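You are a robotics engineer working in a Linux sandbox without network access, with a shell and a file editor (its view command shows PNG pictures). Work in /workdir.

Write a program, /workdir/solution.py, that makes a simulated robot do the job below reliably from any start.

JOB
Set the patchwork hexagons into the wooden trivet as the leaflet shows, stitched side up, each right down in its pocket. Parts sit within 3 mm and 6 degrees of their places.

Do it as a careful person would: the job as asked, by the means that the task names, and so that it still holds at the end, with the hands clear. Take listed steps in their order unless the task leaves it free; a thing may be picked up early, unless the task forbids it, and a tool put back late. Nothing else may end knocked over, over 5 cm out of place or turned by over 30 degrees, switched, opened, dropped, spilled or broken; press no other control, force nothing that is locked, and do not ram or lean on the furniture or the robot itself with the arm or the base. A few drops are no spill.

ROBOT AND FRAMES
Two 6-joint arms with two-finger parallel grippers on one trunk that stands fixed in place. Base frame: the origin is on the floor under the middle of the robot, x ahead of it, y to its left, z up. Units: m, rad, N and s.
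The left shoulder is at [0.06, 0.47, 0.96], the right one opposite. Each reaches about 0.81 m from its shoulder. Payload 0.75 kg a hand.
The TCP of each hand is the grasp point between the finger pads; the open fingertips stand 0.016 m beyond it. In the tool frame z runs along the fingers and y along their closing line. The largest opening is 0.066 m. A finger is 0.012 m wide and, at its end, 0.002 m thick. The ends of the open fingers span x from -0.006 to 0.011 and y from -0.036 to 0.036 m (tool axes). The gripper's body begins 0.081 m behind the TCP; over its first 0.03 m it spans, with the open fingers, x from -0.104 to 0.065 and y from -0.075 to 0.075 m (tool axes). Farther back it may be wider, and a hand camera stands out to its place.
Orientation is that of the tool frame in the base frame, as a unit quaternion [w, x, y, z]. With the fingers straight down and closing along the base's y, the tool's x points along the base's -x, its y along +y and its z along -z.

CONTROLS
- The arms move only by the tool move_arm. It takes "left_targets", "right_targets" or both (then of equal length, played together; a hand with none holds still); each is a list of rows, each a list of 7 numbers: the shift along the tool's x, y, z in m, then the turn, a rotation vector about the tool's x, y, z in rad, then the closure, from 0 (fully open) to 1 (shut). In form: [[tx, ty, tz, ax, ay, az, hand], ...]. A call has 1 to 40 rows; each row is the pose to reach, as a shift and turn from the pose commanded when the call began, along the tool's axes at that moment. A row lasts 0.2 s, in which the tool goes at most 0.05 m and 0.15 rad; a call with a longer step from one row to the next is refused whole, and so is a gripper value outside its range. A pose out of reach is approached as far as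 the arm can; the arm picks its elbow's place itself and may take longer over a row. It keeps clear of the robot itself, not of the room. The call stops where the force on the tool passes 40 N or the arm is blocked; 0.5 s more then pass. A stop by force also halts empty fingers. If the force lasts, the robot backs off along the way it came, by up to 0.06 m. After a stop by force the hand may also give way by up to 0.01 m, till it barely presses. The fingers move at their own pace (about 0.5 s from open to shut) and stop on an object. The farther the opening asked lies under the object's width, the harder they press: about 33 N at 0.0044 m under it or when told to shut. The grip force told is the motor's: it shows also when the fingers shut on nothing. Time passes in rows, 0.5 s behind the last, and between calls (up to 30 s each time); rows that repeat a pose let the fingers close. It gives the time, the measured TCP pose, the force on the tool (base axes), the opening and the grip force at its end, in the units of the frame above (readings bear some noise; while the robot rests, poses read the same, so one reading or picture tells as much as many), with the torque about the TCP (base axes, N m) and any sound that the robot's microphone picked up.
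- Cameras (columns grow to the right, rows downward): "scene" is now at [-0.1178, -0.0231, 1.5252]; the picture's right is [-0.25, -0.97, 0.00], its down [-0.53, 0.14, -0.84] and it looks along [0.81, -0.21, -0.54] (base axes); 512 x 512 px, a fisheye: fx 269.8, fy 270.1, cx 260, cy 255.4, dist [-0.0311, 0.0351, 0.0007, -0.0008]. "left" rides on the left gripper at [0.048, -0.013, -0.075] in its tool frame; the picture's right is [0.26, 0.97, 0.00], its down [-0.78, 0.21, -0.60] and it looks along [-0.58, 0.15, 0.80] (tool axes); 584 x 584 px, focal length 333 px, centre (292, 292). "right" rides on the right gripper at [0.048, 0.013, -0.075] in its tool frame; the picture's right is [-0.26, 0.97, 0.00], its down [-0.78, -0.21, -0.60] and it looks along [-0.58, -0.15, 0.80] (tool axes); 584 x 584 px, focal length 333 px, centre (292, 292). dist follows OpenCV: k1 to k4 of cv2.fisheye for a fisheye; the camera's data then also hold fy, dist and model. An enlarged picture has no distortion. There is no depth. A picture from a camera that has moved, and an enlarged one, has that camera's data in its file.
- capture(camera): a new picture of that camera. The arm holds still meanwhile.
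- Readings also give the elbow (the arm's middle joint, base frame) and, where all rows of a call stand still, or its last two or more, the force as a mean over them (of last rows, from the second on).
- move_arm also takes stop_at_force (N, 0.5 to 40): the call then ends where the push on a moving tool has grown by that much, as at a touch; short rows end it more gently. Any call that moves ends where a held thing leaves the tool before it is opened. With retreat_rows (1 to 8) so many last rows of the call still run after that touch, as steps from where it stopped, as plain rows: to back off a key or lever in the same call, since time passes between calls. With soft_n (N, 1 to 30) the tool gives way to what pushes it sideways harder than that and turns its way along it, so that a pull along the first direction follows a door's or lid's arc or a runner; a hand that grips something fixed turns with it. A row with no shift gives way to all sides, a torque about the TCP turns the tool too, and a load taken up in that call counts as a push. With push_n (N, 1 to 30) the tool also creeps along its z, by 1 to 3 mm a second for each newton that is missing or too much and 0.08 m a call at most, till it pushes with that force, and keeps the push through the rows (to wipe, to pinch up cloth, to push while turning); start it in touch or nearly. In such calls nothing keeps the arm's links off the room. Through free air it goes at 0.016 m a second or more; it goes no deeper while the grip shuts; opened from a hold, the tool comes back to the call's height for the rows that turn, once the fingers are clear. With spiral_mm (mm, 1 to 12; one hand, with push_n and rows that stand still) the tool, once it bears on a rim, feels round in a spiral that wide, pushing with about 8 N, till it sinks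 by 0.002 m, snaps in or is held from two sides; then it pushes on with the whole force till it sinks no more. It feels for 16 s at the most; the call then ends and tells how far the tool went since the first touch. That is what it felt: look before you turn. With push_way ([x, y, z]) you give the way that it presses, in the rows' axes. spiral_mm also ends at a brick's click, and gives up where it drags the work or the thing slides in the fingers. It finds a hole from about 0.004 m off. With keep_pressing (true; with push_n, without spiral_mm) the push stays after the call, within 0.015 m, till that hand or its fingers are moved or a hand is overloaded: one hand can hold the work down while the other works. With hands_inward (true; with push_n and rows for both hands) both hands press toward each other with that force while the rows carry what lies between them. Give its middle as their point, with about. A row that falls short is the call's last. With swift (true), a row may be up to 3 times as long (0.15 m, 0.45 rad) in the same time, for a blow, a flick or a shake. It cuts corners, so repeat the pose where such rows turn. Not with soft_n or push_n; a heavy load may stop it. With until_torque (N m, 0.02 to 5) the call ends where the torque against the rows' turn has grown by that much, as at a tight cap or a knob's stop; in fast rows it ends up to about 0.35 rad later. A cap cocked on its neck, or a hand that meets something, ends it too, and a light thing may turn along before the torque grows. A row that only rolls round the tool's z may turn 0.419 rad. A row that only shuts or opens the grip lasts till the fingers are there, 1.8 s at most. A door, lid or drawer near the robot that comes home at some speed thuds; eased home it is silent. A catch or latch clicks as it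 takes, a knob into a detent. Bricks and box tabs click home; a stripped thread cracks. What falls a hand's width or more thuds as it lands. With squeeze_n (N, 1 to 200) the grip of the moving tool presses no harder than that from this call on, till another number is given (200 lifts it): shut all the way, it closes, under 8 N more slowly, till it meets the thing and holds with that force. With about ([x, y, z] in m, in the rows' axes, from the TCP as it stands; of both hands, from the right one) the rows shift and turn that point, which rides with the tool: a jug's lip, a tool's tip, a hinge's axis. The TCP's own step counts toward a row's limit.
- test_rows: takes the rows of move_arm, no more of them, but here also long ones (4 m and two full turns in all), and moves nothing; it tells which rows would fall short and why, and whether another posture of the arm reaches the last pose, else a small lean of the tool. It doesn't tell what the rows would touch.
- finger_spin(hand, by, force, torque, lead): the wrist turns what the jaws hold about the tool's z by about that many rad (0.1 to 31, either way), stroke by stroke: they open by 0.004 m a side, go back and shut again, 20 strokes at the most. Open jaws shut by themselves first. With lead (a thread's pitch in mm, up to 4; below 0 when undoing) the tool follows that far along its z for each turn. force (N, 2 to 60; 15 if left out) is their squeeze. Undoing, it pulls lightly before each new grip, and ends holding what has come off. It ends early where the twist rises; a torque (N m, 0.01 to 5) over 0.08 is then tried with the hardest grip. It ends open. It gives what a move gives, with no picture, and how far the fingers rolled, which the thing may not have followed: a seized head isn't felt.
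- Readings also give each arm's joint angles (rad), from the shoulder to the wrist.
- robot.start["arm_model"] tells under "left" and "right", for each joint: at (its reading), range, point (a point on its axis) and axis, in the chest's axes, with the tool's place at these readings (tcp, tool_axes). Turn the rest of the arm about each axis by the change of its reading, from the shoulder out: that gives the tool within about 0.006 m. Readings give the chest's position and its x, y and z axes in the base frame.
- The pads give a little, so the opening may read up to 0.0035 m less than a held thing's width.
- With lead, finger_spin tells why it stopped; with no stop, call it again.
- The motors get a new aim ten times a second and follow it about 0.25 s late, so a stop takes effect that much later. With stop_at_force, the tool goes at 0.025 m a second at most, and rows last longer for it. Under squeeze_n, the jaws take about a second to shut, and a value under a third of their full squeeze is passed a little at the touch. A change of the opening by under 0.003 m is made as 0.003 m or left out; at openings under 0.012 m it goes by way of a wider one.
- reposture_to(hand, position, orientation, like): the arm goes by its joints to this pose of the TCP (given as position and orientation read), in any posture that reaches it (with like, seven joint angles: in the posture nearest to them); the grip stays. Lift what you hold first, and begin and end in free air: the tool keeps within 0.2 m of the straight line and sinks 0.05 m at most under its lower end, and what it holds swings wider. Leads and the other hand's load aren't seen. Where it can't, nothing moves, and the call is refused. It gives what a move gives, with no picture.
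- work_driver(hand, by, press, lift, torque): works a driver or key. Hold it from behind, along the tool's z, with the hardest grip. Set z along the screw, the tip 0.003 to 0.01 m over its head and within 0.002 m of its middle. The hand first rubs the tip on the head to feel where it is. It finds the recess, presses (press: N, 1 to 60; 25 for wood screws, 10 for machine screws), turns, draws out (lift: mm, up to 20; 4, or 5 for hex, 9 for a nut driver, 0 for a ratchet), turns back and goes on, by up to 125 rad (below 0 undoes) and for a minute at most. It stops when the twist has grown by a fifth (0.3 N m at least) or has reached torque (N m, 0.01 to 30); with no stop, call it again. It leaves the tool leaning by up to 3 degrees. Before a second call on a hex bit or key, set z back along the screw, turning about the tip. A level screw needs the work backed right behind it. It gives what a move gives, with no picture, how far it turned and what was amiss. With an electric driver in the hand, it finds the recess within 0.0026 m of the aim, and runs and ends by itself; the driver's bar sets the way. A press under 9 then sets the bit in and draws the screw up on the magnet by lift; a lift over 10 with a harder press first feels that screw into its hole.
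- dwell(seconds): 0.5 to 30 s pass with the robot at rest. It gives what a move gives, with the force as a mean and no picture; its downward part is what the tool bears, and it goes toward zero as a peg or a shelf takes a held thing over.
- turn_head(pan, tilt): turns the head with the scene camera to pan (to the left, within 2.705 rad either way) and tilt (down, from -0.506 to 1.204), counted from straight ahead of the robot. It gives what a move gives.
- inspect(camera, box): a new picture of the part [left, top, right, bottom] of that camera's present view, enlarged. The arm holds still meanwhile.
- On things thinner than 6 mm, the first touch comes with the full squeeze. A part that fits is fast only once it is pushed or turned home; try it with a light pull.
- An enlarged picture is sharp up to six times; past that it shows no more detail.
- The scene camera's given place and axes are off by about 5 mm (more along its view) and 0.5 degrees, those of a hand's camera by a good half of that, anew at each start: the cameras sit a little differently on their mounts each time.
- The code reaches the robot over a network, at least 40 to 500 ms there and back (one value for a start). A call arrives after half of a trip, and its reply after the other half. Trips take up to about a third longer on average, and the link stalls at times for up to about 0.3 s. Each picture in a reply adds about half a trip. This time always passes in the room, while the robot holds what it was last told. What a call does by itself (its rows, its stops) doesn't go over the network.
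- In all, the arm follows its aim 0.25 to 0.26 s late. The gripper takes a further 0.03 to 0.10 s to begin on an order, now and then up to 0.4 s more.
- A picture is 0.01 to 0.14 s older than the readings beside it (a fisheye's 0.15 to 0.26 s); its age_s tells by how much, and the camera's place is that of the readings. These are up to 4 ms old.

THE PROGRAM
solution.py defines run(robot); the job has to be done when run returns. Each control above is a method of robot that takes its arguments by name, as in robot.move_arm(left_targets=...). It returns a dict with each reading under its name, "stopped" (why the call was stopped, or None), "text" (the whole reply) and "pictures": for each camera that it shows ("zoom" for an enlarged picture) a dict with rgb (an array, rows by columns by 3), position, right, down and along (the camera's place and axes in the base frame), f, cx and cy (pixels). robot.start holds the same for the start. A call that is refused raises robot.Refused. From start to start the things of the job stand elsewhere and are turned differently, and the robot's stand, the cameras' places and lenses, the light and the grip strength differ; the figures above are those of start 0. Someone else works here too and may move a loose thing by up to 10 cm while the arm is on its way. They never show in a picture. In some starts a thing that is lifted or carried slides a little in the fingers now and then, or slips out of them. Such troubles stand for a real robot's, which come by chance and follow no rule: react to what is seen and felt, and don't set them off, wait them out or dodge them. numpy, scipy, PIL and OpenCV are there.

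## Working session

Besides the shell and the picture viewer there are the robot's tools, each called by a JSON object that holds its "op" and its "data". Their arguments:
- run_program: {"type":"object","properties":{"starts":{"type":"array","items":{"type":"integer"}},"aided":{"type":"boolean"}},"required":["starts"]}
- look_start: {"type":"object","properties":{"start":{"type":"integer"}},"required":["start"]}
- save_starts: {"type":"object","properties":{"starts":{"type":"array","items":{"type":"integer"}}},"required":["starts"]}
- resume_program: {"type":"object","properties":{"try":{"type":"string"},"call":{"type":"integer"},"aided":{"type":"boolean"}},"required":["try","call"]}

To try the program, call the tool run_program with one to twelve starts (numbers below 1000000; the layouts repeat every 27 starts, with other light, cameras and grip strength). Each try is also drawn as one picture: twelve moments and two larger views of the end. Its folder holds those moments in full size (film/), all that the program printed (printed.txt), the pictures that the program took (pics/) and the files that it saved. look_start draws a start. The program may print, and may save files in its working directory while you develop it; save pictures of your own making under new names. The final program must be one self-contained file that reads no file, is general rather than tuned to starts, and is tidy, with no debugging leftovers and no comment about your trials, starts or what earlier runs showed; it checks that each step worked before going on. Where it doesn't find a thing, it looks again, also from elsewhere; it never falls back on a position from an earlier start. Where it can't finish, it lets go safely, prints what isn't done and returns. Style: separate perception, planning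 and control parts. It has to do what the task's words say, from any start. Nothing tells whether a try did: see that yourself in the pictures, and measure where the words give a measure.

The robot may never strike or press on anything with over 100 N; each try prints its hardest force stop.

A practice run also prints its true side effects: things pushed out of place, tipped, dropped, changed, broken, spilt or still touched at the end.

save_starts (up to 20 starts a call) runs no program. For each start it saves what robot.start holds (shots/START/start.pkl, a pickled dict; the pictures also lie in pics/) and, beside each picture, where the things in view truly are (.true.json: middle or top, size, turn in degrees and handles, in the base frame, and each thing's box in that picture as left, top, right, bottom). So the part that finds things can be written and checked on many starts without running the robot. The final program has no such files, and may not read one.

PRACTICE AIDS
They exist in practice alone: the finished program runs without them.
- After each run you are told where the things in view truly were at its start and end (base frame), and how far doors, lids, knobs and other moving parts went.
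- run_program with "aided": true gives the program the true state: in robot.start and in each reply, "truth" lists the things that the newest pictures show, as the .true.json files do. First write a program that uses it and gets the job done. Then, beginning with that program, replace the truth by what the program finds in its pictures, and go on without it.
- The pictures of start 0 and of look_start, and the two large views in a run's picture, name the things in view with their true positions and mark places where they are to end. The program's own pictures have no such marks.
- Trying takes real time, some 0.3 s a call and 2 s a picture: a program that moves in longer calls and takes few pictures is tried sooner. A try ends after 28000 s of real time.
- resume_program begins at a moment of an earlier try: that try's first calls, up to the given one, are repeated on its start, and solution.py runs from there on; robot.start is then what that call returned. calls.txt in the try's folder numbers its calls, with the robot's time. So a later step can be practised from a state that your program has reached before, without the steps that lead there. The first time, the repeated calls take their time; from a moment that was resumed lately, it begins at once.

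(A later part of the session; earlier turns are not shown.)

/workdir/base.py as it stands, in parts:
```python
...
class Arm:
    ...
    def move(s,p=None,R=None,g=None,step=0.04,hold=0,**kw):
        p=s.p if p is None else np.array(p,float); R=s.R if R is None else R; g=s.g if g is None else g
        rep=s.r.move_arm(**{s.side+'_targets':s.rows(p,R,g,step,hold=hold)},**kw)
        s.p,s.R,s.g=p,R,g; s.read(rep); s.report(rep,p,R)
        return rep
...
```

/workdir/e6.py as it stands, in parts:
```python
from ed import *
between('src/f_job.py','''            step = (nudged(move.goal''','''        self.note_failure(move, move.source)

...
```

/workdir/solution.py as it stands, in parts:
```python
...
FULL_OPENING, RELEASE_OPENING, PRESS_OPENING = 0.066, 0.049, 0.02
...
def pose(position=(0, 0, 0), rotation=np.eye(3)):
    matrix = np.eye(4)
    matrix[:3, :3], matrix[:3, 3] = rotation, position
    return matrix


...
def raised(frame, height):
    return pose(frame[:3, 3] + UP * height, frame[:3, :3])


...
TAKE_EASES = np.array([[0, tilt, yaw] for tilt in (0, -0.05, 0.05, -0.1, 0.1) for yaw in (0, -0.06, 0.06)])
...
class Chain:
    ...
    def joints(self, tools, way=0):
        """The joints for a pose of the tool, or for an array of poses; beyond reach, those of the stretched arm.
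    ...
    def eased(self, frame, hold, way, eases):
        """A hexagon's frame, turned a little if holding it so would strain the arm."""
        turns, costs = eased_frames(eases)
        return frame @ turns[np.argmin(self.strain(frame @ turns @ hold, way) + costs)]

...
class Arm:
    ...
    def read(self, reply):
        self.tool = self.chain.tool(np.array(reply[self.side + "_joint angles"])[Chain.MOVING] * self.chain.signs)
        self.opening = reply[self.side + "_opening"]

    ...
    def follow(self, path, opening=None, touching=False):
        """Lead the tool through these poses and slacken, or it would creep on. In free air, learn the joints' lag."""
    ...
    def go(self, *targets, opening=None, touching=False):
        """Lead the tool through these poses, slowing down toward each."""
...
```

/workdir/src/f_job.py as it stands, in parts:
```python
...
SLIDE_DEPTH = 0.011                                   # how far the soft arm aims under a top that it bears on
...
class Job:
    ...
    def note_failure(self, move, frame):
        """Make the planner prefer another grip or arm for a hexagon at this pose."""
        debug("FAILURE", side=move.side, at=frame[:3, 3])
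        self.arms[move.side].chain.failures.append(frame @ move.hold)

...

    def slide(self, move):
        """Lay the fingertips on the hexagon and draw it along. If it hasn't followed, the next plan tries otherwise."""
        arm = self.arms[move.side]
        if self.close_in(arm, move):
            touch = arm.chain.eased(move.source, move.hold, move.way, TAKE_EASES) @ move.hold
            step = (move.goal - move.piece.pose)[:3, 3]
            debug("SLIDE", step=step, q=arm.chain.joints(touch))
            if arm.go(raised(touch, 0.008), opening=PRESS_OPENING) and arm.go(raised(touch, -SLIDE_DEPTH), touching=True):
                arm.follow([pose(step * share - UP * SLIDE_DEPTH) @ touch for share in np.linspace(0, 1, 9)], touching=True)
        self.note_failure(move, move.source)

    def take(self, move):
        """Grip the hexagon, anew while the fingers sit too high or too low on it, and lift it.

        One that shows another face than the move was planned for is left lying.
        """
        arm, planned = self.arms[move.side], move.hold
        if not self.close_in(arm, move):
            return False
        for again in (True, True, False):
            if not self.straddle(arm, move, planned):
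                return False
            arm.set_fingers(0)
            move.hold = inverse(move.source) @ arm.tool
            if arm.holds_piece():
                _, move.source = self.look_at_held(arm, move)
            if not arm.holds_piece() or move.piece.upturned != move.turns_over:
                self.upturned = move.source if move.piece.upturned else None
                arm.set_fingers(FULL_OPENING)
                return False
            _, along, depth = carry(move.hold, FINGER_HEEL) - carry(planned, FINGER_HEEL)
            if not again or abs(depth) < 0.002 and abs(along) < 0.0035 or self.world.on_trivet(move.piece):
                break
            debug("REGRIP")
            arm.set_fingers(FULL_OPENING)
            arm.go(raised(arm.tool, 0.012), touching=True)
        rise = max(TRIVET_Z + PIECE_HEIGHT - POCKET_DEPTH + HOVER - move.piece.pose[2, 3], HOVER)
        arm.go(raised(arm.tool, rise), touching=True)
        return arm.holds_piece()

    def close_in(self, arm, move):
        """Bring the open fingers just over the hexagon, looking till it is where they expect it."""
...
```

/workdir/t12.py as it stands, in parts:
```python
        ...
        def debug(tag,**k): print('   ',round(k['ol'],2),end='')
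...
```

```bash
cd /workdir; export OMP_NUM_THREADS=1; python - <<'E'
import re
p='src/f_job.py'; s=open(p).read()
a=s.index('    def slide(self, move):'); b=s.index('    def take(self, move):')
s=s[:a]+'''    def slide(self, move):
        """Lay the fingertips on the hexagon and draw it along. If it stays behind, the next plan tries otherwise."""
        arm = self.arms[move.side]
        if self.close_in(arm, move):
            touch = arm.chain.eased(move.source, move.hold, move.way, TAKE_EASES) @ move.hold
            bearing, step = raised(touch, -SLIDE_DEPTH), (move.goal - move.piece.pose)[:3, 3]
            debug("SLIDE", step=step, q=arm.chain.joints(touch))
            if arm.go(raised(touch, 0.008), opening=PRESS_OPENING) and arm.go(bearing, touching=True):
                arm.follow([pose(step * share) @ bearing for share in np.linspace(0, 1, 9)], touching=True)
        self.note_failure(move, move.source)

'''+s[b:]
open(p,'w').write(s)
E
python build.py final; python lint.py; awk 'length>120{print FNR": "length}' solution.py; grep -n debug solution.py; cp solution.py final_v8.py; rm -rf src_v8; cp -r src src_v8; ls runs | tail -5; cat m32.py; cat m33c.py
```

```text
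1553 lines
undefined set()
036_start28403
037_start26133
038_start26133
039_start26133
040_start26133
import glob,os,cv2,numpy as np
ds=sorted(glob.glob('runs/032_start*'),key=lambda d:int(d.split('start')[1]))
ims=[]
for d in ds:
    z=sorted(glob.glob(d+'/pics/*_zoom.png'))
    a=[cv2.imread(p) for p in z[-2:]]
    print(d,[x.shape for x in a],z[-2:])
    im=a[-1].copy()
    cv2.putText(im,d.split('start')[1],(5,25),0,0.8,(0,0,0),2)
    ims.append(cv2.resize(im,(640,int(640*im.shape[0]/im.shape[1]))))
h=max(i.shape[0] for i in ims)
ims=[np.pad(i,((0,h-i.shape[0]),(0,0),(0,0))) for i in ims]
for k in range(2):
    s=ims[6*k:6*k+6]
    cv2.imwrite(f'end32_{k}.png',np.vstack([np.hstack(s[:3]),np.hstack(s[3:])]))
import glob,os,cv2,numpy as np,json,re,sys
def segs(run):
    ps=sorted(p for p in glob.glob(f'runs/{run}/pics/*.png') if not os.path.basename(p).startswith('000') and 'scene' not in p)
    out=[[]];prev=None
    for p in ps:
        z='zoom' in p
        if not z and prev: out.append([])
        out[-1].append(p);prev=z
    return out
def row(ps,tag,n=5,size=390):
    ims=[]
    for p in ps+[None]*(n-len(ps)):
        im=np.zeros((size,size,3),np.uint8) if p is None else cv2.resize(cv2.imread(p),(size,size),interpolation=cv2.INTER_AREA)
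        if p: cv2.putText(im,f'{tag} '+os.path.basename(p),(5,20),0,0.6,(0,0,255),2)
        ims.append(im)
    return np.hstack(ims)
if __name__=='__main__':
    rows=[]
    S=segs('033_start19801'); rows.append(row(S[10][-6:-2]+S[10][-1:],19801))
    S=segs('033_start21915'); rows.append(row(S[16][-6:-2]+S[16][-1:],21915))
    S=segs('033_start16555'); rows.append(row([S[5][-2]]+S[6][-3:]+S[7][:1],16555))
    cv2.imwrite('stop33.png',np.vstack(rows))
```

```bash
cd /workdir; python - <<'E'
import glob,re,os
used=sorted({int(d.split('start')[1]) for d in glob.glob('runs/*_start*')})
print(used); print(sorted(os.listdir('shots'))[:80])
import random
random.seed(8)
out=[]
for lay in [24,12,15,1,0,10,3,7,18,21,5,26]:
    n=27*random.randint(1200,30000)+lay
    out.append(n)
print(out,[n%27 for n in out])
E
```

```text
[0, 1, 2, 3, 4, 5, 7, 8, 10, 12, 15, 17, 19, 23, 24, 28, 30, 32, 33, 36, 38, 40, 41, 43, 45, 47, 49, 54, 57, 58, 61, 62, 64, 66, 72, 75, 76, 79, 80, 1001, 2003, 3003, 4005, 5006, 6007, 7007, 8007, 9007, 10007, 11008, 12008, 13500, 14338, 15582, 16555, 17800, 18935, 19801, 20775, 21915, 23052, 23971, 25106, 26133, 27268, 28403]
['0', '1', '10', '11', '12', '13', '14', '15', '16', '17', '18', '19', '2', '20', '21', '22', '23', '24', '25', '26', '3', '4', '5', '6', '7', '8', '9']
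[232980, 360111, 364515, 144154, 203256, 655975, 71121, 107764, 153486, 251337, 750146, 480410] [24, 12, 15, 1, 0, 10, 3, 7, 18, 21, 5, 26]
```

{"op": "run_program", "data": {"starts": [232980,360111,364515,144154,203256,655975,71121,107764,153486,251337,750146,480410], "aided": false}}

```text
start 232980: the program ran to its end; ended at 616 s after 364 calls; force stops 0; side effects: none; picture: runs/041_start232980/film.png
truly, at the start (base frame, m): trivet base middle [0.57, 0.05, 0.756], turned -90.0 degrees; yellow hexagon middle [0.604, 0.237, 0.756], turned 118.0 degrees; yellow hexagon middle [0.717, 0.229, 0.756], turned -139.0 degrees; red hexagon middle [0.562, -0.222, 0.756], turned 123.0 degrees; red hexagon middle [0.687, -0.137, 0.756], turned 124.0 degrees; pink hexagon middle [0.672, -0.288, 0.753], turned 46.0 degrees; pink hexagon middle [0.52, 0.237, 0.756], turned 103.0 degrees; blue hexagon middle [0.645, 0.322, 0.756], turned 107.0 degrees; blue hexagon middle [0.429, -0.134, 0.756], turned -45.0 degrees; blue hexagon middle [0.437, 0.237, 0.756], turned 136.0 degrees; blue hexagon middle [0.52, -0.137, 0.756], turned 100.0 degrees; green hexagon middle [0.562, 0.322, 0.756], turned 138.0 degrees; green hexagon middle [0.479, -0.222, 0.756], turned 98.0 degrees; green hexagon middle [0.483, 0.342, 0.756], turned 11.0 degrees; green hexagon middle [0.604, -0.137, 0.756], turned 98.0 degrees; trivet parts board middle [0.562, 0.05, 0.744], turned -90.0 degrees
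truly, at the end (base frame, m): trivet base middle [0.574, 0.049, 0.756], turned -90.0 degrees; yellow hexagon middle [0.536, 0.049, 0.766], turned 90.0 degrees; yellow hexagon middle [0.586, 0.049, 0.766], turned -149.0 degrees; red hexagon middle [0.561, 0.006, 0.766], turned -150.0 degrees; red hexagon middle [0.561, 0.093, 0.766], turned 150.0 degrees; pink hexagon middle [0.486, 0.05, 0.766], turned 90.0 degrees; pink hexagon middle [0.636, 0.05, 0.766], turned 30.0 degrees; blue hexagon middle [0.511, 0.093, 0.766], turned 90.0 degrees; blue hexagon middle [0.611, 0.006, 0.766], turned -30.0 degrees; blue hexagon middle [0.611, 0.093, 0.766], turned 90.0 degrees; blue hexagon middle [0.511, 0.006, 0.766], turned 150.0 degrees; green hexagon middle [0.587, 0.136, 0.766], turned 90.0 degrees; green hexagon middle [0.536, -0.037, 0.766], turned 90.0 degrees; green hexagon middle [0.536, 0.136, 0.766], turned -30.0 degrees; green hexagon middle [0.586, -0.037, 0.766], turned 150.0 degrees
Done: all hexagons sit in their pockets.

start 360111: the program ran to its end; ended at 508 s after 345 calls; force stops 0; side effects: none; picture: runs/041_start360111/film.png
truly, at the start (base frame, m): trivet base middle [0.52, 0.1, 0.756], turned -90.0 degrees; yellow hexagon middle [0.554, 0.287, 0.756], turned 118.0 degrees; yellow hexagon middle [0.65, 0.285, 0.756], turned -129.0 degrees; red hexagon middle [0.512, -0.172, 0.756], turned 123.0 degrees; red hexagon middle [0.665, -0.069, 0.756], turned 168.0 degrees; pink hexagon middle [0.615, -0.219, 0.756], turned 122.0 degrees; pink hexagon middle [0.47, 0.287, 0.756], turned 103.0 degrees; blue hexagon middle [0.595, 0.372, 0.756], turned 107.0 degrees; blue hexagon middle [0.356, -0.089, 0.756], turned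 -20.0 degrees; blue hexagon middle [0.387, 0.287, 0.756], turned 136.0 degrees; blue hexagon middle [0.47, -0.087, 0.756], turned 100.0 degrees; green hexagon middle [0.512, 0.372, 0.756], turned 138.0 degrees; green hexagon middle [0.417, -0.289, 0.749], turned -9.0 degrees; green hexagon middle [0.429, 0.372, 0.756], turned 127.0 degrees; green hexagon middle [0.554, -0.087, 0.756], turned 98.0 degrees; trivet parts board middle [0.512, 0.1, 0.744], turned -90.0 degrees
truly, at the end (base frame, m): trivet base middle [0.521, 0.102, 0.756], turned -90.0 degrees; yellow hexagon middle [0.533, 0.102, 0.766], turned 90.0 degrees; yellow hexagon middle [0.484, 0.102, 0.766], turned -90.0 degrees; red hexagon middle [0.508, 0.059, 0.766], turned 149.0 degrees; red hexagon middle [0.509, 0.145, 0.766], turned -90.0 degrees; pink hexagon middle [0.433, 0.102, 0.766], turned 150.0 degrees; pink hexagon middle [0.583, 0.101, 0.766], turned 30.0 degrees; blue hexagon middle [0.558, 0.145, 0.766], turned 89.0 degrees; blue hexagon middle [0.558, 0.058, 0.766], turned -30.0 degrees; blue hexagon middle [0.458, 0.146, 0.766], turned 150.0 degrees; blue hexagon middle [0.458, 0.059, 0.766], turned 150.0 degrees; green hexagon middle [0.534, 0.188, 0.766], turned 90.0 degrees; green hexagon middle [0.533, 0.015, 0.766], turned 30.0 degrees; green hexagon middle [0.483, 0.189, 0.766], turned 90.0 degrees; green hexagon middle [0.483, 0.016, 0.766], turned 90.0 degrees; red napkin middle [0.645, 0.524, 0.762], its own corners [[0.556, 0.609, 0.759], [0.555, 0.444, 0.744], [0.724, 0.443, 0.771], [0.72, 0.609, 0.779]], 42% lying open
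Done: all hexagons sit in their pockets.

start 364515: the program ran to its end; ended at 646 s after 367 calls; force stops 0; side effects: none; picture: runs/041_start364515/film.png
truly, at the start (base frame, m): trivet base middle [0.57, 0.0, 0.756], turned -90.0 degrees; yellow hexagon middle [0.604, 0.187, 0.756], turned 118.0 degrees; yellow hexagon middle [0.716, 0.174, 0.756], turned -41.0 degrees; red hexagon middle [0.562, -0.272, 0.756], turned 123.0 degrees; red hexagon middle [0.687, -0.187, 0.756], turned 124.0 degrees; pink hexagon middle [0.653, -0.419, 0.749], turned 3.0 degrees; pink hexagon middle [0.522, 0.162, 0.756], turned -178.0 degrees; blue hexagon middle [0.659, 0.287, 0.756], turned 51.0 degrees; blue hexagon middle [0.4, -0.21, 0.756], turned -151.0 degrees; blue hexagon middle [0.437, 0.187, 0.756], turned 136.0 degrees; blue hexagon middle [0.521, -0.177, 0.756], turned -147.0 degrees; green hexagon middle [0.562, 0.272, 0.756], turned 138.0 degrees; green hexagon middle [0.485, -0.376, 0.749], turned -168.0 degrees; green hexagon middle [0.474, 0.287, 0.756], turned -177.0 degrees; green hexagon middle [0.604, -0.187, 0.756], turned 98.0 degrees; trivet parts board middle [0.562, 0.0, 0.744], turned -90.0 degrees
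truly, at the end (base frame, m): trivet base middle [0.571, -0.003, 0.756], turned -91.0 degrees; yellow hexagon middle [0.533, -0.002, 0.766], turned 89.0 degrees; yellow hexagon middle [0.583, -0.003, 0.766], turned -33.0 degrees; red hexagon middle [0.557, -0.046, 0.766], turned 149.0 degrees; red hexagon middle [0.559, 0.041, 0.766], turned 149.0 degrees; pink hexagon middle [0.633, -0.004, 0.766], turned 88.0 degrees; pink hexagon middle [0.483, -0.001, 0.766], turned 149.0 degrees; blue hexagon middle [0.509, 0.042, 0.766], turned 29.0 degrees; blue hexagon middle [0.607, -0.047, 0.766], turned -91.0 degrees; blue hexagon middle [0.609, 0.04, 0.766], turned 88.0 degrees; blue hexagon middle [0.507, -0.045, 0.766], turned -151.0 degrees; green hexagon middle [0.534, 0.085, 0.766], turned 149.0 degrees; green hexagon middle [0.582, -0.089, 0.766], turned -151.0 degrees; green hexagon middle [0.585, 0.084, 0.766], turned 149.0 degrees; green hexagon middle [0.531, -0.088, 0.766], turned 148.0 degrees
Done: all hexagons sit in their pockets.

start 144154: the program ran to its end; ended at 564 s after 386 calls; force stops 0; side effects: none; picture: runs/041_start144154/film.png
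truly, at the start (base frame, m): trivet base middle [0.576, -0.057, 0.756], turned -90.0 degrees; yellow hexagon middle [0.611, 0.13, 0.756], turned 118.0 degrees; yellow hexagon middle [0.694, 0.13, 0.756], turned 105.0 degrees; red hexagon middle [0.568, -0.329, 0.756], turned 122.0 degrees; red hexagon middle [0.723, -0.233, 0.756], turned -48.0 degrees; pink hexagon middle [0.651, -0.329, 0.756], turned 91.0 degrees; pink hexagon middle [0.527, 0.13, 0.756], turned 103.0 degrees; blue hexagon middle [0.66, 0.234, 0.756], turned -8.0 degrees; blue hexagon middle [0.384, -0.16, 0.754], turned 75.0 degrees; blue hexagon middle [0.407, 0.163, 0.756], turned 5.0 degrees; blue hexagon middle [0.526, -0.244, 0.756], turned 99.0 degrees; green hexagon middle [0.569, 0.215, 0.756], turned 138.0 degrees; green hexagon middle [0.464, -0.329, 0.756], turned 68.0 degrees; green hexagon middle [0.486, 0.215, 0.756], turned 127.0 degrees; green hexagon middle [0.61, -0.244, 0.756], turned 97.0 degrees; trivet parts board middle [0.568, -0.057, 0.744], turned -90.0 degrees
truly, at the end (base frame, m): trivet base middle [0.579, -0.057, 0.756], turned -90.0 degrees; yellow hexagon middle [0.541, -0.057, 0.766], turned 90.0 degrees; yellow hexagon middle [0.591, -0.057, 0.766], turned 150.0 degrees; red hexagon middle [0.566, -0.101, 0.766], turned 149.0 degrees; red hexagon middle [0.566, -0.014, 0.766], turned -29.0 degrees; pink hexagon middle [0.491, -0.058, 0.766], turned 90.0 degrees; pink hexagon middle [0.641, -0.057, 0.766], turned 91.0 degrees; blue hexagon middle [0.515, -0.014, 0.766], turned -30.0 degrees; blue hexagon middle [0.616, -0.014, 0.766], turned 90.0 degrees; blue hexagon middle [0.616, -0.101, 0.766], turned 30.0 degrees; blue hexagon middle [0.516,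 -0.101, 0.766], turned 90.0 degrees; green hexagon middle [0.541, 0.029, 0.766], turned 150.0 degrees; green hexagon middle [0.54, -0.144, 0.766], turned 90.0 degrees; green hexagon middle [0.591, 0.03, 0.766], turned 90.0 degrees; green hexagon middle [0.591, -0.144, 0.766], turned 90.0 degrees
Done: all hexagons sit in their pockets.

start 203256: the program ran to its end; ended at 568 s after 369 calls; force stops 0; side effects: none; picture: runs/041_start203256/film.png
truly, at the start (base frame, m): trivet base middle [0.57, 0.05, 0.756], turned -90.0 degrees; yellow hexagon middle [0.604, 0.237, 0.756], turned 118.0 degrees; yellow hexagon middle [0.687, 0.237, 0.756], turned 105.0 degrees; red hexagon middle [0.562, -0.222, 0.756], turned 123.0 degrees; red hexagon middle [0.687, -0.137, 0.756], turned 124.0 degrees; pink hexagon middle [0.704, -0.281, 0.754], turned 30.0 degrees; pink hexagon middle [0.52, 0.237, 0.756], turned 103.0 degrees; blue hexagon middle [0.67, 0.319, 0.756], turned 113.0 degrees; blue hexagon middle [0.437, -0.137, 0.756], turned 145.0 degrees; blue hexagon middle [0.429, 0.251, 0.756], turned 179.0 degrees; blue hexagon middle [0.52, -0.137, 0.756], turned 100.0 degrees; green hexagon middle [0.562, 0.322, 0.756], turned 138.0 degrees; green hexagon middle [0.479, -0.222, 0.756], turned 98.0 degrees; green hexagon middle [0.48, 0.373, 0.756], turned -24.0 degrees; green hexagon middle [0.604, -0.137, 0.756], turned 98.0 degrees; trivet parts board middle [0.562, 0.05, 0.744], turned -90.0 degrees
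truly, at the end (base frame, m): trivet base middle [0.575, 0.05, 0.756], turned -91.0 degrees; yellow hexagon middle [0.537, 0.05, 0.766], turned 89.0 degrees; yellow hexagon middle [0.587, 0.05, 0.766], turned 90.0 degrees; red hexagon middle [0.562, 0.007, 0.766], turned -151.0 degrees; red hexagon middle [0.563, 0.093, 0.766], turned 149.0 degrees; pink hexagon middle [0.637, 0.049, 0.766], turned 29.0 degrees; pink hexagon middle [0.487, 0.051, 0.766], turned 89.0 degrees; blue hexagon middle [0.513, 0.094, 0.766], turned 89.0 degrees; blue hexagon middle [0.612, 0.006, 0.766], turned 149.0 degrees; blue hexagon middle [0.613, 0.093, 0.766], turned 89.0 degrees; blue hexagon middle [0.512, 0.007, 0.766], turned 149.0 degrees; green hexagon middle [0.589, 0.136, 0.766], turned 149.0 degrees; green hexagon middle [0.586, -0.037, 0.766], turned 149.0 degrees; green hexagon middle [0.538, 0.137, 0.766], turned -91.0 degrees; green hexagon middle [0.536, -0.036, 0.766], turned 150.0 degrees
Done: all hexagons sit in their pockets.

start 655975: the program ran to its end; ended at 456 s after 324 calls; force stops 0; side effects: none; picture: runs/041_start655975/film.png
truly, at the start (base frame, m): trivet base middle [0.52, 0.1, 0.756], turned -90.0 degrees; yellow hexagon middle [0.554, 0.287, 0.756], turned 118.0 degrees; yellow hexagon middle [0.637, 0.287, 0.756], turned 105.0 degrees; red hexagon middle [0.512, -0.172, 0.756], turned 123.0 degrees; red hexagon middle [0.649, -0.076, 0.756], turned 176.0 degrees; pink hexagon middle [0.605, -0.177, 0.756], turned -147.0 degrees; pink hexagon middle [0.47, 0.287, 0.756], turned 103.0 degrees; blue hexagon middle [0.595, 0.372, 0.756], turned 107.0 degrees; blue hexagon middle [0.364, -0.074, 0.756], turned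 -23.0 degrees; blue hexagon middle [0.387, 0.287, 0.756], turned 136.0 degrees; blue hexagon middle [0.47, -0.087, 0.756], turned 100.0 degrees; green hexagon middle [0.512, 0.372, 0.756], turned 138.0 degrees; green hexagon middle [0.523, -0.286, 0.749], turned -71.0 degrees; green hexagon middle [0.405, 0.387, 0.756], turned -119.0 degrees; green hexagon middle [0.539, -0.078, 0.756], turned -172.0 degrees; trivet parts board middle [0.512, 0.1, 0.744], turned -90.0 degrees
truly, at the end (base frame, m): trivet base middle [0.525, 0.098, 0.756], turned -91.0 degrees; yellow hexagon middle [0.537, 0.098, 0.766], turned 89.0 degrees; yellow hexagon middle [0.488, 0.099, 0.766], turned 89.0 degrees; red hexagon middle [0.513, 0.142, 0.766], turned 149.0 degrees; red hexagon middle [0.511, 0.055, 0.766], turned -151.0 degrees; pink hexagon middle [0.437, 0.1, 0.766], turned -91.0 degrees; pink hexagon middle [0.587, 0.096, 0.766], turned 29.0 degrees; blue hexagon middle [0.563, 0.14, 0.766], turned 89.0 degrees; blue hexagon middle [0.562, 0.054, 0.766], turned -31.0 degrees; blue hexagon middle [0.463, 0.143, 0.766], turned 149.0 degrees; blue hexagon middle [0.461, 0.056, 0.766], turned 149.0 degrees; green hexagon middle [0.54, 0.184, 0.766], turned 89.0 degrees; green hexagon middle [0.535, 0.011, 0.766], turned -31.0 degrees; green hexagon middle [0.489, 0.186, 0.766], turned -151.0 degrees; green hexagon middle [0.485, 0.013, 0.766], turned -151.0 degrees; red napkin middle [0.645, 0.524, 0.762], its own corners [[0.556, 0.609, 0.759], [0.555, 0.444, 0.744], [0.724, 0.443, 0.771], [0.72, 0.609, 0.779]], 42% lying open
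Done: all hexagons sit in their pockets.

start 71121: the program ran to its end; ended at 570 s after 346 calls; force stops 0; side effects: none; picture: runs/041_start71121/film.png
truly, at the start (base frame, m): trivet base middle [0.47, 0.15, 0.756], turned -90.0 degrees; yellow hexagon middle [0.504, 0.337, 0.756], turned 118.0 degrees; yellow hexagon middle [0.587, 0.337, 0.756], turned 105.0 degrees; red hexagon middle [0.462, -0.122, 0.756], turned 123.0 degrees; red hexagon middle [0.611, -0.038, 0.756], turned 58.0 degrees; pink hexagon middle [0.559, -0.159, 0.756], turned 11.0 degrees; pink hexagon middle [0.42, 0.337, 0.756], turned 103.0 degrees; blue hexagon middle [0.545, 0.414, 0.756], turned 164.0 degrees; blue hexagon middle [0.284, -0.036, 0.755], turned 71.0 degrees; blue hexagon middle [0.337, 0.337, 0.756], turned 136.0 degrees; blue hexagon middle [0.42, -0.037, 0.756], turned 100.0 degrees; green hexagon middle [0.462, 0.422, 0.756], turned 138.0 degrees; green hexagon middle [0.434, -0.252, 0.749], turned -144.0 degrees; green hexagon middle [0.368, 0.441, 0.756], turned -178.0 degrees; green hexagon middle [0.504, -0.037, 0.756], turned 98.0 degrees; trivet parts board middle [0.462, 0.15, 0.744], turned -90.0 degrees
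truly, at the end (base frame, m): trivet base middle [0.474, 0.149, 0.756], turned -91.0 degrees; yellow hexagon middle [0.486, 0.149, 0.766], turned 89.0 degrees; yellow hexagon middle [0.437, 0.15, 0.766], turned 89.0 degrees; red hexagon middle [0.462, 0.193, 0.766], turned 89.0 degrees; red hexagon middle [0.461, 0.106, 0.766], turned 89.0 degrees; pink hexagon middle [0.386, 0.15, 0.766], turned 30.0 degrees; pink hexagon middle [0.536, 0.148, 0.766], turned 89.0 degrees; blue hexagon middle [0.512, 0.192, 0.766], turned 149.0 degrees; blue hexagon middle [0.411, 0.107, 0.766], turned 29.0 degrees; blue hexagon middle [0.412, 0.193, 0.766], turned 149.0 degrees; blue hexagon middle [0.51, 0.105, 0.766], turned 149.0 degrees; green hexagon middle [0.488, 0.235, 0.766], turned 89.0 degrees; green hexagon middle [0.435, 0.063, 0.766], turned -91.0 degrees; green hexagon middle [0.437, 0.236, 0.766], turned 149.0 degrees; green hexagon middle [0.485, 0.062, 0.766], turned 89.0 degrees; red napkin middle [0.595, 0.574, 0.762], its own corners [[0.506, 0.659, 0.759], [0.505, 0.494, 0.744], [0.674, 0.493, 0.771], [0.67, 0.659, 0.779]], 42% lying open
Done: all hexagons sit in their pockets.

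start 107764: the program ran to its end; ended at 528 s after 351 calls; force stops 0; side effects: none; picture: runs/041_start107764/film.png
truly, at the start (base frame, m): trivet base middle [0.52, 0.05, 0.756], turned -90.0 degrees; yellow hexagon middle [0.554, 0.237, 0.756], turned 118.0 degrees; yellow hexagon middle [0.637, 0.237, 0.756], turned 105.0 degrees; red hexagon middle [0.512, -0.222, 0.756], turned 123.0 degrees; red hexagon middle [0.637, -0.137, 0.756], turned 124.0 degrees; pink hexagon middle [0.595, -0.222, 0.756], turned 91.0 degrees; pink hexagon middle [0.47, 0.237, 0.756], turned 103.0 degrees; blue hexagon middle [0.603, 0.334, 0.756], turned 54.0 degrees; blue hexagon middle [0.337, -0.098, 0.755], turned -80.0 degrees; blue hexagon middle [0.371, 0.224, 0.756], turned 139.0 degrees; blue hexagon middle [0.47, -0.137, 0.756], turned 100.0 degrees; green hexagon middle [0.508, 0.377, 0.755], turned -77.0 degrees; green hexagon middle [0.408, -0.239, 0.756], turned 154.0 degrees; green hexagon middle [0.429, 0.322, 0.756], turned 127.0 degrees; green hexagon middle [0.554, -0.137, 0.756], turned 98.0 degrees; trivet parts board middle [0.512, 0.05, 0.744], turned -90.0 degrees
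truly, at the end (base frame, m): trivet base middle [0.528, 0.047, 0.756], turned -89.0 degrees; yellow hexagon middle [0.54, 0.048, 0.766], turned 91.0 degrees; yellow hexagon middle [0.49, 0.047, 0.766], turned 91.0 degrees; red hexagon middle [0.515, 0.09, 0.766], turned -149.0 degrees; red hexagon middle [0.516, 0.004, 0.766], turned 150.0 degrees; pink hexagon middle [0.44, 0.047, 0.766], turned 151.0 degrees; pink hexagon middle [0.59, 0.048, 0.766], turned 30.0 degrees; blue hexagon middle [0.564, 0.091, 0.766], turned 31.0 degrees; blue hexagon middle [0.464, 0.09, 0.766], turned -29.0 degrees; blue hexagon middle [0.565, 0.004, 0.766], turned 91.0 degrees; blue hexagon middle [0.465, 0.003, 0.766], turned 91.0 degrees; green hexagon middle [0.539, 0.134, 0.766], turned -89.0 degrees; green hexagon middle [0.49, -0.04, 0.766], turned 151.0 degrees; green hexagon middle [0.489, 0.134, 0.766], turned 151.0 degrees; green hexagon middle [0.541, -0.039, 0.766], turned 91.0 degrees; red napkin middle [0.648, 0.474, 0.762], its own corners [[0.559, 0.559, 0.759], [0.559, 0.391, 0.744], [0.728, 0.393, 0.771], [0.723, 0.559, 0.779]], 42% lying open
Done: all hexagons sit in their pockets.

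start 153486: the program ran to its end; ended at 532 s after 339 calls; force stops 0; side effects: none; picture: runs/041_start153486/film.png
truly, at the start (base frame, m): trivet base middle [0.47, 0.1, 0.756], turned -90.0 degrees; yellow hexagon middle [0.504, 0.287, 0.756], turned 118.0 degrees; yellow hexagon middle [0.62, 0.315, 0.756], turned -99.0 degrees; red hexagon middle [0.462, -0.172, 0.756], turned 123.0 degrees; red hexagon middle [0.587, -0.087, 0.756], turned 124.0 degrees; pink hexagon middle [0.536, -0.196, 0.756], turned 89.0 degrees; pink hexagon middle [0.42, 0.287, 0.756], turned 103.0 degrees; blue hexagon middle [0.551, 0.389, 0.756], turned 107.0 degrees; blue hexagon middle [0.308, -0.093, 0.756], turned -147.0 degrees; blue hexagon middle [0.3, 0.283, 0.756], turned -39.0 degrees; blue hexagon middle [0.424, -0.072, 0.756], turned -117.0 degrees; green hexagon middle [0.457, 0.412, 0.756], turned -14.0 degrees; green hexagon middle [0.365, -0.2, 0.756], turned 101.0 degrees; green hexagon middle [0.328, 0.381, 0.756], turned 133.0 degrees; green hexagon middle [0.504, -0.087, 0.756], turned 98.0 degrees; trivet parts board middle [0.462, 0.1, 0.744], turned -90.0 degrees
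truly, at the end (base frame, m): trivet base middle [0.472, 0.1, 0.756], turned -89.0 degrees; yellow hexagon middle [0.434, 0.1, 0.766], turned 91.0 degrees; yellow hexagon middle [0.484, 0.101, 0.766], turned -90.0 degrees; red hexagon middle [0.459, 0.143, 0.766], turned 151.0 degrees; red hexagon middle [0.46, 0.057, 0.766], turned 151.0 degrees; pink hexagon middle [0.384, 0.1, 0.766], turned 151.0 degrees; pink hexagon middle [0.534, 0.101, 0.766], turned 91.0 degrees; blue hexagon middle [0.51, 0.057, 0.766], turned 91.0 degrees; blue hexagon middle [0.509, 0.144, 0.766], turned -149.0 degrees; blue hexagon middle [0.409, 0.143, 0.766], turned -29.0 degrees; blue hexagon middle [0.41, 0.056, 0.766], turned -89.0 degrees; green hexagon middle [0.484, 0.187, 0.766], turned -29.0 degrees; green hexagon middle [0.435, 0.013, 0.766], turned 90.0 degrees; green hexagon middle [0.433, 0.187, 0.766], turned 151.0 degrees; green hexagon middle [0.486, 0.014, 0.766], turned 91.0 degrees; red napkin middle [0.595, 0.524, 0.762], its own corners [[0.506, 0.609, 0.759], [0.505, 0.444, 0.744], [0.674, 0.443, 0.771], [0.67, 0.609, 0.779]], 42% lying open
Done: all hexagons sit in their pockets.

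start 251337: the program ran to its end; ended at 575 s after 352 calls; force stops 0; side effects: none; picture: runs/041_start251337/film.png
truly, at the start (base frame, m): trivet base middle [0.52, 0.0, 0.756], turned -90.0 degrees; yellow hexagon middle [0.554, 0.187, 0.756], turned 118.0 degrees; yellow hexagon middle [0.665, 0.179, 0.756], turned -6.0 degrees; red hexagon middle [0.512, -0.272, 0.756], turned 123.0 degrees; red hexagon middle [0.648, -0.173, 0.756], turned 10.0 degrees; pink hexagon middle [0.602, -0.29, 0.756], turned -162.0 degrees; pink hexagon middle [0.47, 0.187, 0.756], turned 103.0 degrees; blue hexagon middle [0.595, 0.272, 0.756], turned 107.0 degrees; blue hexagon middle [0.387, -0.187, 0.756], turned 145.0 degrees; blue hexagon middle [0.387, 0.187, 0.756], turned 136.0 degrees; blue hexagon middle [0.47, -0.187, 0.756], turned 100.0 degrees; green hexagon middle [0.52, 0.293, 0.756], turned -167.0 degrees; green hexagon middle [0.435, -0.325, 0.755], turned -105.0 degrees; green hexagon middle [0.419, 0.313, 0.756], turned 110.0 degrees; green hexagon middle [0.554, -0.187, 0.756], turned 98.0 degrees; trivet parts board middle [0.512, 0.0, 0.744], turned -90.0 degrees
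truly, at the end (base frame, m): trivet base middle [0.524, -0.003, 0.756], turned -91.0 degrees; yellow hexagon middle [0.486, -0.003, 0.766], turned 88.0 degrees; yellow hexagon middle [0.536, -0.004, 0.766], turned -31.0 degrees; red hexagon middle [0.511, -0.047, 0.766], turned 149.0 degrees; red hexagon middle [0.512, 0.04, 0.766], turned 29.0 degrees; pink hexagon middle [0.437, -0.002, 0.766], turned -91.0 degrees; pink hexagon middle [0.587, -0.004, 0.766], turned 30.0 degrees; blue hexagon middle [0.462, 0.041, 0.766], turned 89.0 degrees; blue hexagon middle [0.562, 0.04, 0.766], turned -151.0 degrees; blue hexagon middle [0.461, -0.046, 0.766], turned 89.0 degrees; blue hexagon middle [0.561, -0.048, 0.766], turned 149.0 degrees; green hexagon middle [0.487, 0.084, 0.766], turned 149.0 degrees; green hexagon middle [0.485, -0.09, 0.766], turned -31.0 degrees; green hexagon middle [0.538, 0.083, 0.766], turned 89.0 degrees; green hexagon middle [0.536, -0.09, 0.766], turned 89.0 degrees
Done: all hexagons sit in their pockets.

start 750146: the program ran to its end; ended at 521 s after 352 calls; force stops 0; side effects: none; picture: runs/041_start750146/film.png
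truly, at the start (base frame, m): trivet base middle [0.57, 0.05, 0.756], turned -90.0 degrees; yellow hexagon middle [0.604, 0.237, 0.756], turned 118.0 degrees; yellow hexagon middle [0.687, 0.237, 0.756], turned 105.0 degrees; red hexagon middle [0.562, -0.222, 0.756], turned 123.0 degrees; red hexagon middle [0.676, -0.126, 0.756], turned -92.0 degrees; pink hexagon middle [0.657, -0.234, 0.756], turned -4.0 degrees; pink hexagon middle [0.52, 0.237, 0.756], turned 103.0 degrees; blue hexagon middle [0.645, 0.322, 0.756], turned 107.0 degrees; blue hexagon middle [0.389, -0.132, 0.756], turned 137.0 degrees; blue hexagon middle [0.437, 0.237, 0.756], turned 136.0 degrees; blue hexagon middle [0.52, -0.137, 0.756], turned 100.0 degrees; green hexagon middle [0.562, 0.322, 0.756], turned 138.0 degrees; green hexagon middle [0.448, -0.354, 0.749], turned 60.0 degrees; green hexagon middle [0.471, 0.329, 0.756], turned -5.0 degrees; green hexagon middle [0.604, -0.137, 0.756], turned 98.0 degrees; trivet parts board middle [0.562, 0.05, 0.744], turned -90.0 degrees
truly, at the end (base frame, m): trivet base middle [0.573, 0.048, 0.756], turned -91.0 degrees; yellow hexagon middle [0.535, 0.049, 0.766], turned 89.0 degrees; yellow hexagon middle [0.585, 0.048, 0.766], turned 89.0 degrees; red hexagon middle [0.559, 0.006, 0.766], turned 149.0 degrees; red hexagon middle [0.562, 0.091, 0.766], turned -31.0 degrees; pink hexagon middle [0.485, 0.05, 0.766], turned 28.0 degrees; pink hexagon middle [0.635, 0.047, 0.766], turned 28.0 degrees; blue hexagon middle [0.511, 0.093, 0.766], turned 89.0 degrees; blue hexagon middle [0.611, 0.091, 0.766], turned 148.0 degrees; blue hexagon middle [0.609, 0.004, 0.766], turned 88.0 degrees; blue hexagon middle [0.51, 0.006, 0.766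], turned 149.0 degrees; green hexagon middle [0.537, 0.136, 0.766], turned 149.0 degrees; green hexagon middle [0.583, -0.039, 0.766], turned 149.0 degrees; green hexagon middle [0.587, 0.135, 0.766], turned -32.0 degrees; green hexagon middle [0.533, -0.037, 0.766], turned 149.0 degrees
Done: all hexagons sit in their pockets.

start 480410: the program ran to its end; ended at 489 s after 330 calls; force stops 0; side effects: none; picture: runs/041_start480410/film.png
truly, at the start (base frame, m): trivet base middle [0.522, 0.036, 0.756], turned -89.0 degrees; yellow hexagon middle [0.539, 0.221, 0.756], turned -3.0 degrees; yellow hexagon middle [0.635, 0.225, 0.756], turned 106.0 degrees; red hexagon middle [0.519, -0.236, 0.756], turned 124.0 degrees; red hexagon middle [0.642, -0.149, 0.756], turned 125.0 degrees; pink hexagon middle [0.606, -0.286, 0.756], turned -158.0 degrees; pink hexagon middle [0.468, 0.222, 0.756], turned 104.0 degrees; blue hexagon middle [0.592, 0.309, 0.756], turned 108.0 degrees; blue hexagon middle [0.386, -0.177, 0.756], turned 51.0 degrees; blue hexagon middle [0.385, 0.22, 0.756], turned 137.0 degrees; blue hexagon middle [0.491, -0.132, 0.756], turned 83.0 degrees; green hexagon middle [0.509, 0.308, 0.756], turned 139.0 degrees; green hexagon middle [0.418, -0.266, 0.756], turned 172.0 degrees; green hexagon middle [0.426, 0.306, 0.756], turned 128.0 degrees; green hexagon middle [0.559, -0.151, 0.756], turned 99.0 degrees; trivet parts board middle [0.514, 0.036, 0.744], turned -89.0 degrees
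truly, at the end (base frame, m): trivet base middle [0.526, 0.036, 0.756], turned -89.0 degrees; yellow hexagon middle [0.488, 0.035, 0.766], turned -29.0 degrees; yellow hexagon middle [0.538, 0.036, 0.766], turned 90.0 degrees; red hexagon middle [0.514, -0.007, 0.766], turned 149.0 degrees; red hexagon middle [0.513, 0.079, 0.766], turned 150.0 degrees; pink hexagon middle [0.438, 0.035, 0.766], turned -90.0 degrees; pink hexagon middle [0.588, 0.037, 0.766], turned 30.0 degrees; blue hexagon middle [0.563, 0.079, 0.766], turned 91.0 degrees; blue hexagon middle [0.564, -0.007, 0.766], turned 91.0 degrees; blue hexagon middle [0.463, 0.079, 0.766], turned 150.0 degrees; blue hexagon middle [0.463, -0.008, 0.766], turned 91.0 degrees; green hexagon middle [0.538, 0.122, 0.766], turned 150.0 degrees; green hexagon middle [0.487, 0.122, 0.766], turned -149.0 degrees; green hexagon middle [0.489, -0.052, 0.766], turned 91.0 degrees; green hexagon middle [0.539, -0.05, 0.766], turned 90.0 degrees; red napkin middle [0.645, 0.474, 0.762], its own corners [[0.556, 0.559, 0.759], [0.555, 0.394, 0.744], [0.724, 0.393, 0.771], [0.72, 0.559, 0.779]], 42% lying open
Done: all hexagons sit in their pockets.
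```

```bash
cd /workdir; export OMP_NUM_THREADS=1; ls runs/041_start232980; ls runs/041_start232980/film; cat runs/041_start232980/printed.txt; for d in runs/041_*; do echo $d dwell=$(grep -c dwell $d/calls.txt) calls=$(wc -l < $d/calls.txt) "$(cat $d/printed.txt | tr '\n' '|')"; done; sed -e "s/032_start/041_start/; s/end32_/end41_/" m32.py > m41.py; python m41.py; cat m32c.py; cat ev.py | head -40
```

```text
calls.txt
film
film.png
pics
printed.txt
solution.py
00_0s.png
01_19s.png
02_60s.png
03_84s.png
04_110s.png
05_140s.png
06_197s.png
07_248s.png
08_309s.png
09_387s.png
10_535s.png
11_616s.png
Done: all hexagons sit in their pockets.
runs/041_start107764 dwell=0 calls=351 Done: all hexagons sit in their pockets.|
runs/041_start144154 dwell=0 calls=386 Done: all hexagons sit in their pockets.|
runs/041_start153486 dwell=0 calls=339 Done: all hexagons sit in their pockets.|
runs/041_start203256 dwell=0 calls=369 Done: all hexagons sit in their pockets.|
runs/041_start232980 dwell=0 calls=364 Done: all hexagons sit in their pockets.|
runs/041_start251337 dwell=0 calls=351 Done: all hexagons sit in their pockets.|
runs/041_start360111 dwell=0 calls=345 Done: all hexagons sit in their pockets.|
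runs/041_start364515 dwell=0 calls=367 Done: all hexagons sit in their pockets.|
runs/041_start480410 dwell=0 calls=330 Done: all hexagons sit in their pockets.|
runs/041_start655975 dwell=0 calls=324 Done: all hexagons sit in their pockets.|
runs/041_start71121 dwell=0 calls=346 Done: all hexagons sit in their pockets.|
runs/041_start750146 dwell=0 calls=352 Done: all hexagons sit in their pockets.|
runs/041_start71121 [(512, 512, 3), (512, 512, 3)] ['runs/041_start71121/pics/390_zoom.png', 'runs/041_start71121/pics/391_zoom.png']
runs/041_start107764 [(512, 512, 3), (512, 512, 3)] ['runs/041_start107764/pics/394_zoom.png', 'runs/041_start107764/pics/395_zoom.png']
runs/041_start144154 [(512, 512, 3), (512, 512, 3)] ['runs/041_start144154/pics/430_zoom.png', 'runs/041_start144154/pics/431_zoom.png']
runs/041_start153486 [(512, 512, 3), (512, 512, 3)] ['runs/041_start153486/pics/382_zoom.png', 'runs/041_start153486/pics/383_zoom.png']
runs/041_start203256 [(512, 512, 3), (512, 512, 3)] ['runs/041_start203256/pics/413_zoom.png', 'runs/041_start203256/pics/414_zoom.png']
runs/041_start232980 [(512, 512, 3), (512, 512, 3)] ['runs/041_start232980/pics/410_zoom.png', 'runs/041_start232980/pics/411_zoom.png']
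runs/041_start251337 [(512, 512, 3), (512, 512, 3)] ['runs/041_start251337/pics/396_zoom.png', 'runs/041_start251337/pics/397_zoom.png']
runs/041_start360111 [(512, 512, 3), (512, 512, 3)] ['runs/041_start360111/pics/389_zoom.png', 'runs/041_start360111/pics/390_zoom.png']
runs/041_start364515 [(512, 512, 3), (512, 512, 3)] ['runs/041_start364515/pics/414_zoom.png', 'runs/041_start364515/pics/415_zoom.png']
runs/041_start480410 [(512, 512, 3), (512, 512, 3)] ['runs/041_start480410/pics/373_zoom.png', 'runs/041_start480410/pics/374_zoom.png']
runs/041_start655975 [(512, 512, 3), (512, 512, 3)] ['runs/041_start655975/pics/365_zoom.png', 'runs/041_start655975/pics/366_zoom.png']
runs/041_start750146 [(512, 512, 3), (512, 512, 3)] ['runs/041_start750146/pics/396_zoom.png', 'runs/041_start750146/pics/397_zoom.png']
import glob,os,cv2,numpy as np,json,re,sys
def segs(start):
    ps=sorted(p for p in glob.glob(f'runs/032_start{start}/pics/*.png') if not os.path.basename(p).startswith('000') and 'scene' not in p)
    out=[[]];prev=None
    for p in ps:
        z='zoom' in p
        if not z and prev: out.append([])
        out[-1].append(p);prev=z
    return out
if __name__=='__main__':
    rows=[]
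    for s,k in ((3003,3),(4005,6),(9007,12),(11008,9),(7007,2)):
        S=segs(s)
        before=[p for p in S[k-1] if 'zoom' in p][0]
        hand=[p for p in S[k] if 'zoom' not in p]
        after=[p for p in S[k] if 'zoom' in p][0]
        ims=[]
        for p in [before]+hand[:3]+[None]*(3-len(hand[:3]))+[after]:
            im=np.zeros((390,390,3),np.uint8) if p is None else cv2.resize(cv2.imread(p),(390,390),interpolation=cv2.INTER_AREA)
            if p: cv2.putText(im,f'{s} '+os.path.basename(p),(5,20),0,0.6,(0,0,255),2)
            ims.append(im)
        rows.append(np.hstack(ims))
    cv2.imwrite('extra32.png',np.vstack(rows))
    # close-ups of yellow and pink as they were seated
    rows=[]
    for d in sorted(glob.glob('runs/032_start*'),key=lambda d:int(d.split('start')[1])):
        s=d.split('start')[1]
        calls=[l.split() for l in open(d+'/calls.txt')]
        t=''.join({'move_arm':'m','capture':'c','inspect':'I','reposture_to':'R','turn_head':'h'}[c[3]] for c in calls)
        g=re.split(r'(?<=I)(?=[^I])',t)
        S=segs(s)
        good=[S[k] for k in range(1,len(g)) if g[k].endswith('cmmcRII')]
        print(s,len(good))
        ims=[]
        for k in (0,1,4,5):
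            p=[p for p in good[k] if 'zoom' not in p][-2]
            im=cv2.imread(p)[170:420,167:417].copy()
            cv2.putText(im,s,(5,20),0,0.6,(0,0,255),2)
            ims.append(im)
        rows.append(np.hstack(ims))
    cv2.imwrite('stitch32.png',np.hstack([np.vstack(rows[:6]),np.vstack(rows[6:])]))
from dev import *
from multiprocessing import Pool
D=pickle.load(open('set011.pkl','rb'))
def getpic(r,gain=1.0):
    c=load(r['run'],r['file'])
    if gain!=1: c['rgb']=np.clip(c['rgb']*gain,0,255).round()
    p=Picture(c,r['gains'])
    if 'P' in r: p.pose=r['P']
    return p
def hider(p,r):
    tool=p.pose@inverse(r['mount']); mask=np.zeros(p.raw.shape[:2],np.uint8)
    for mirror in ([1,1,1],[1,-1,1]):
        back=FINGER_TOE+[0,FINGER_TIP,0]
        outline=np.array([FINGER_HEEL,FINGER_TOE,back,back+0.075*FINGER_BACK,FINGER_HEEL+0.09*FINGER_BELLY])
        cv2.fillPoly(mask,[np.int32(p.project(carry(tool,(outline+[0,r['opening']/2,0])*mirror)).round())],1)
    mask=cv2.dilate(mask,np.ones((9,9),np.uint8))
    def hidden(points):
        c,rr=np.clip(p.project(points).round().astype(int),0,len(mask)-1).T; return mask[rr,c]>0
    return hidden
def miss_of(piece,goal): return difference(inverse(spun_like(goal,piece))@piece,pose())
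def pmap(f,xs):
    with Pool(3) as p: return p.map(f,xs,chunksize=4)
def bright(p):
    return np.percentile(p.raw.min(-1),90)
```

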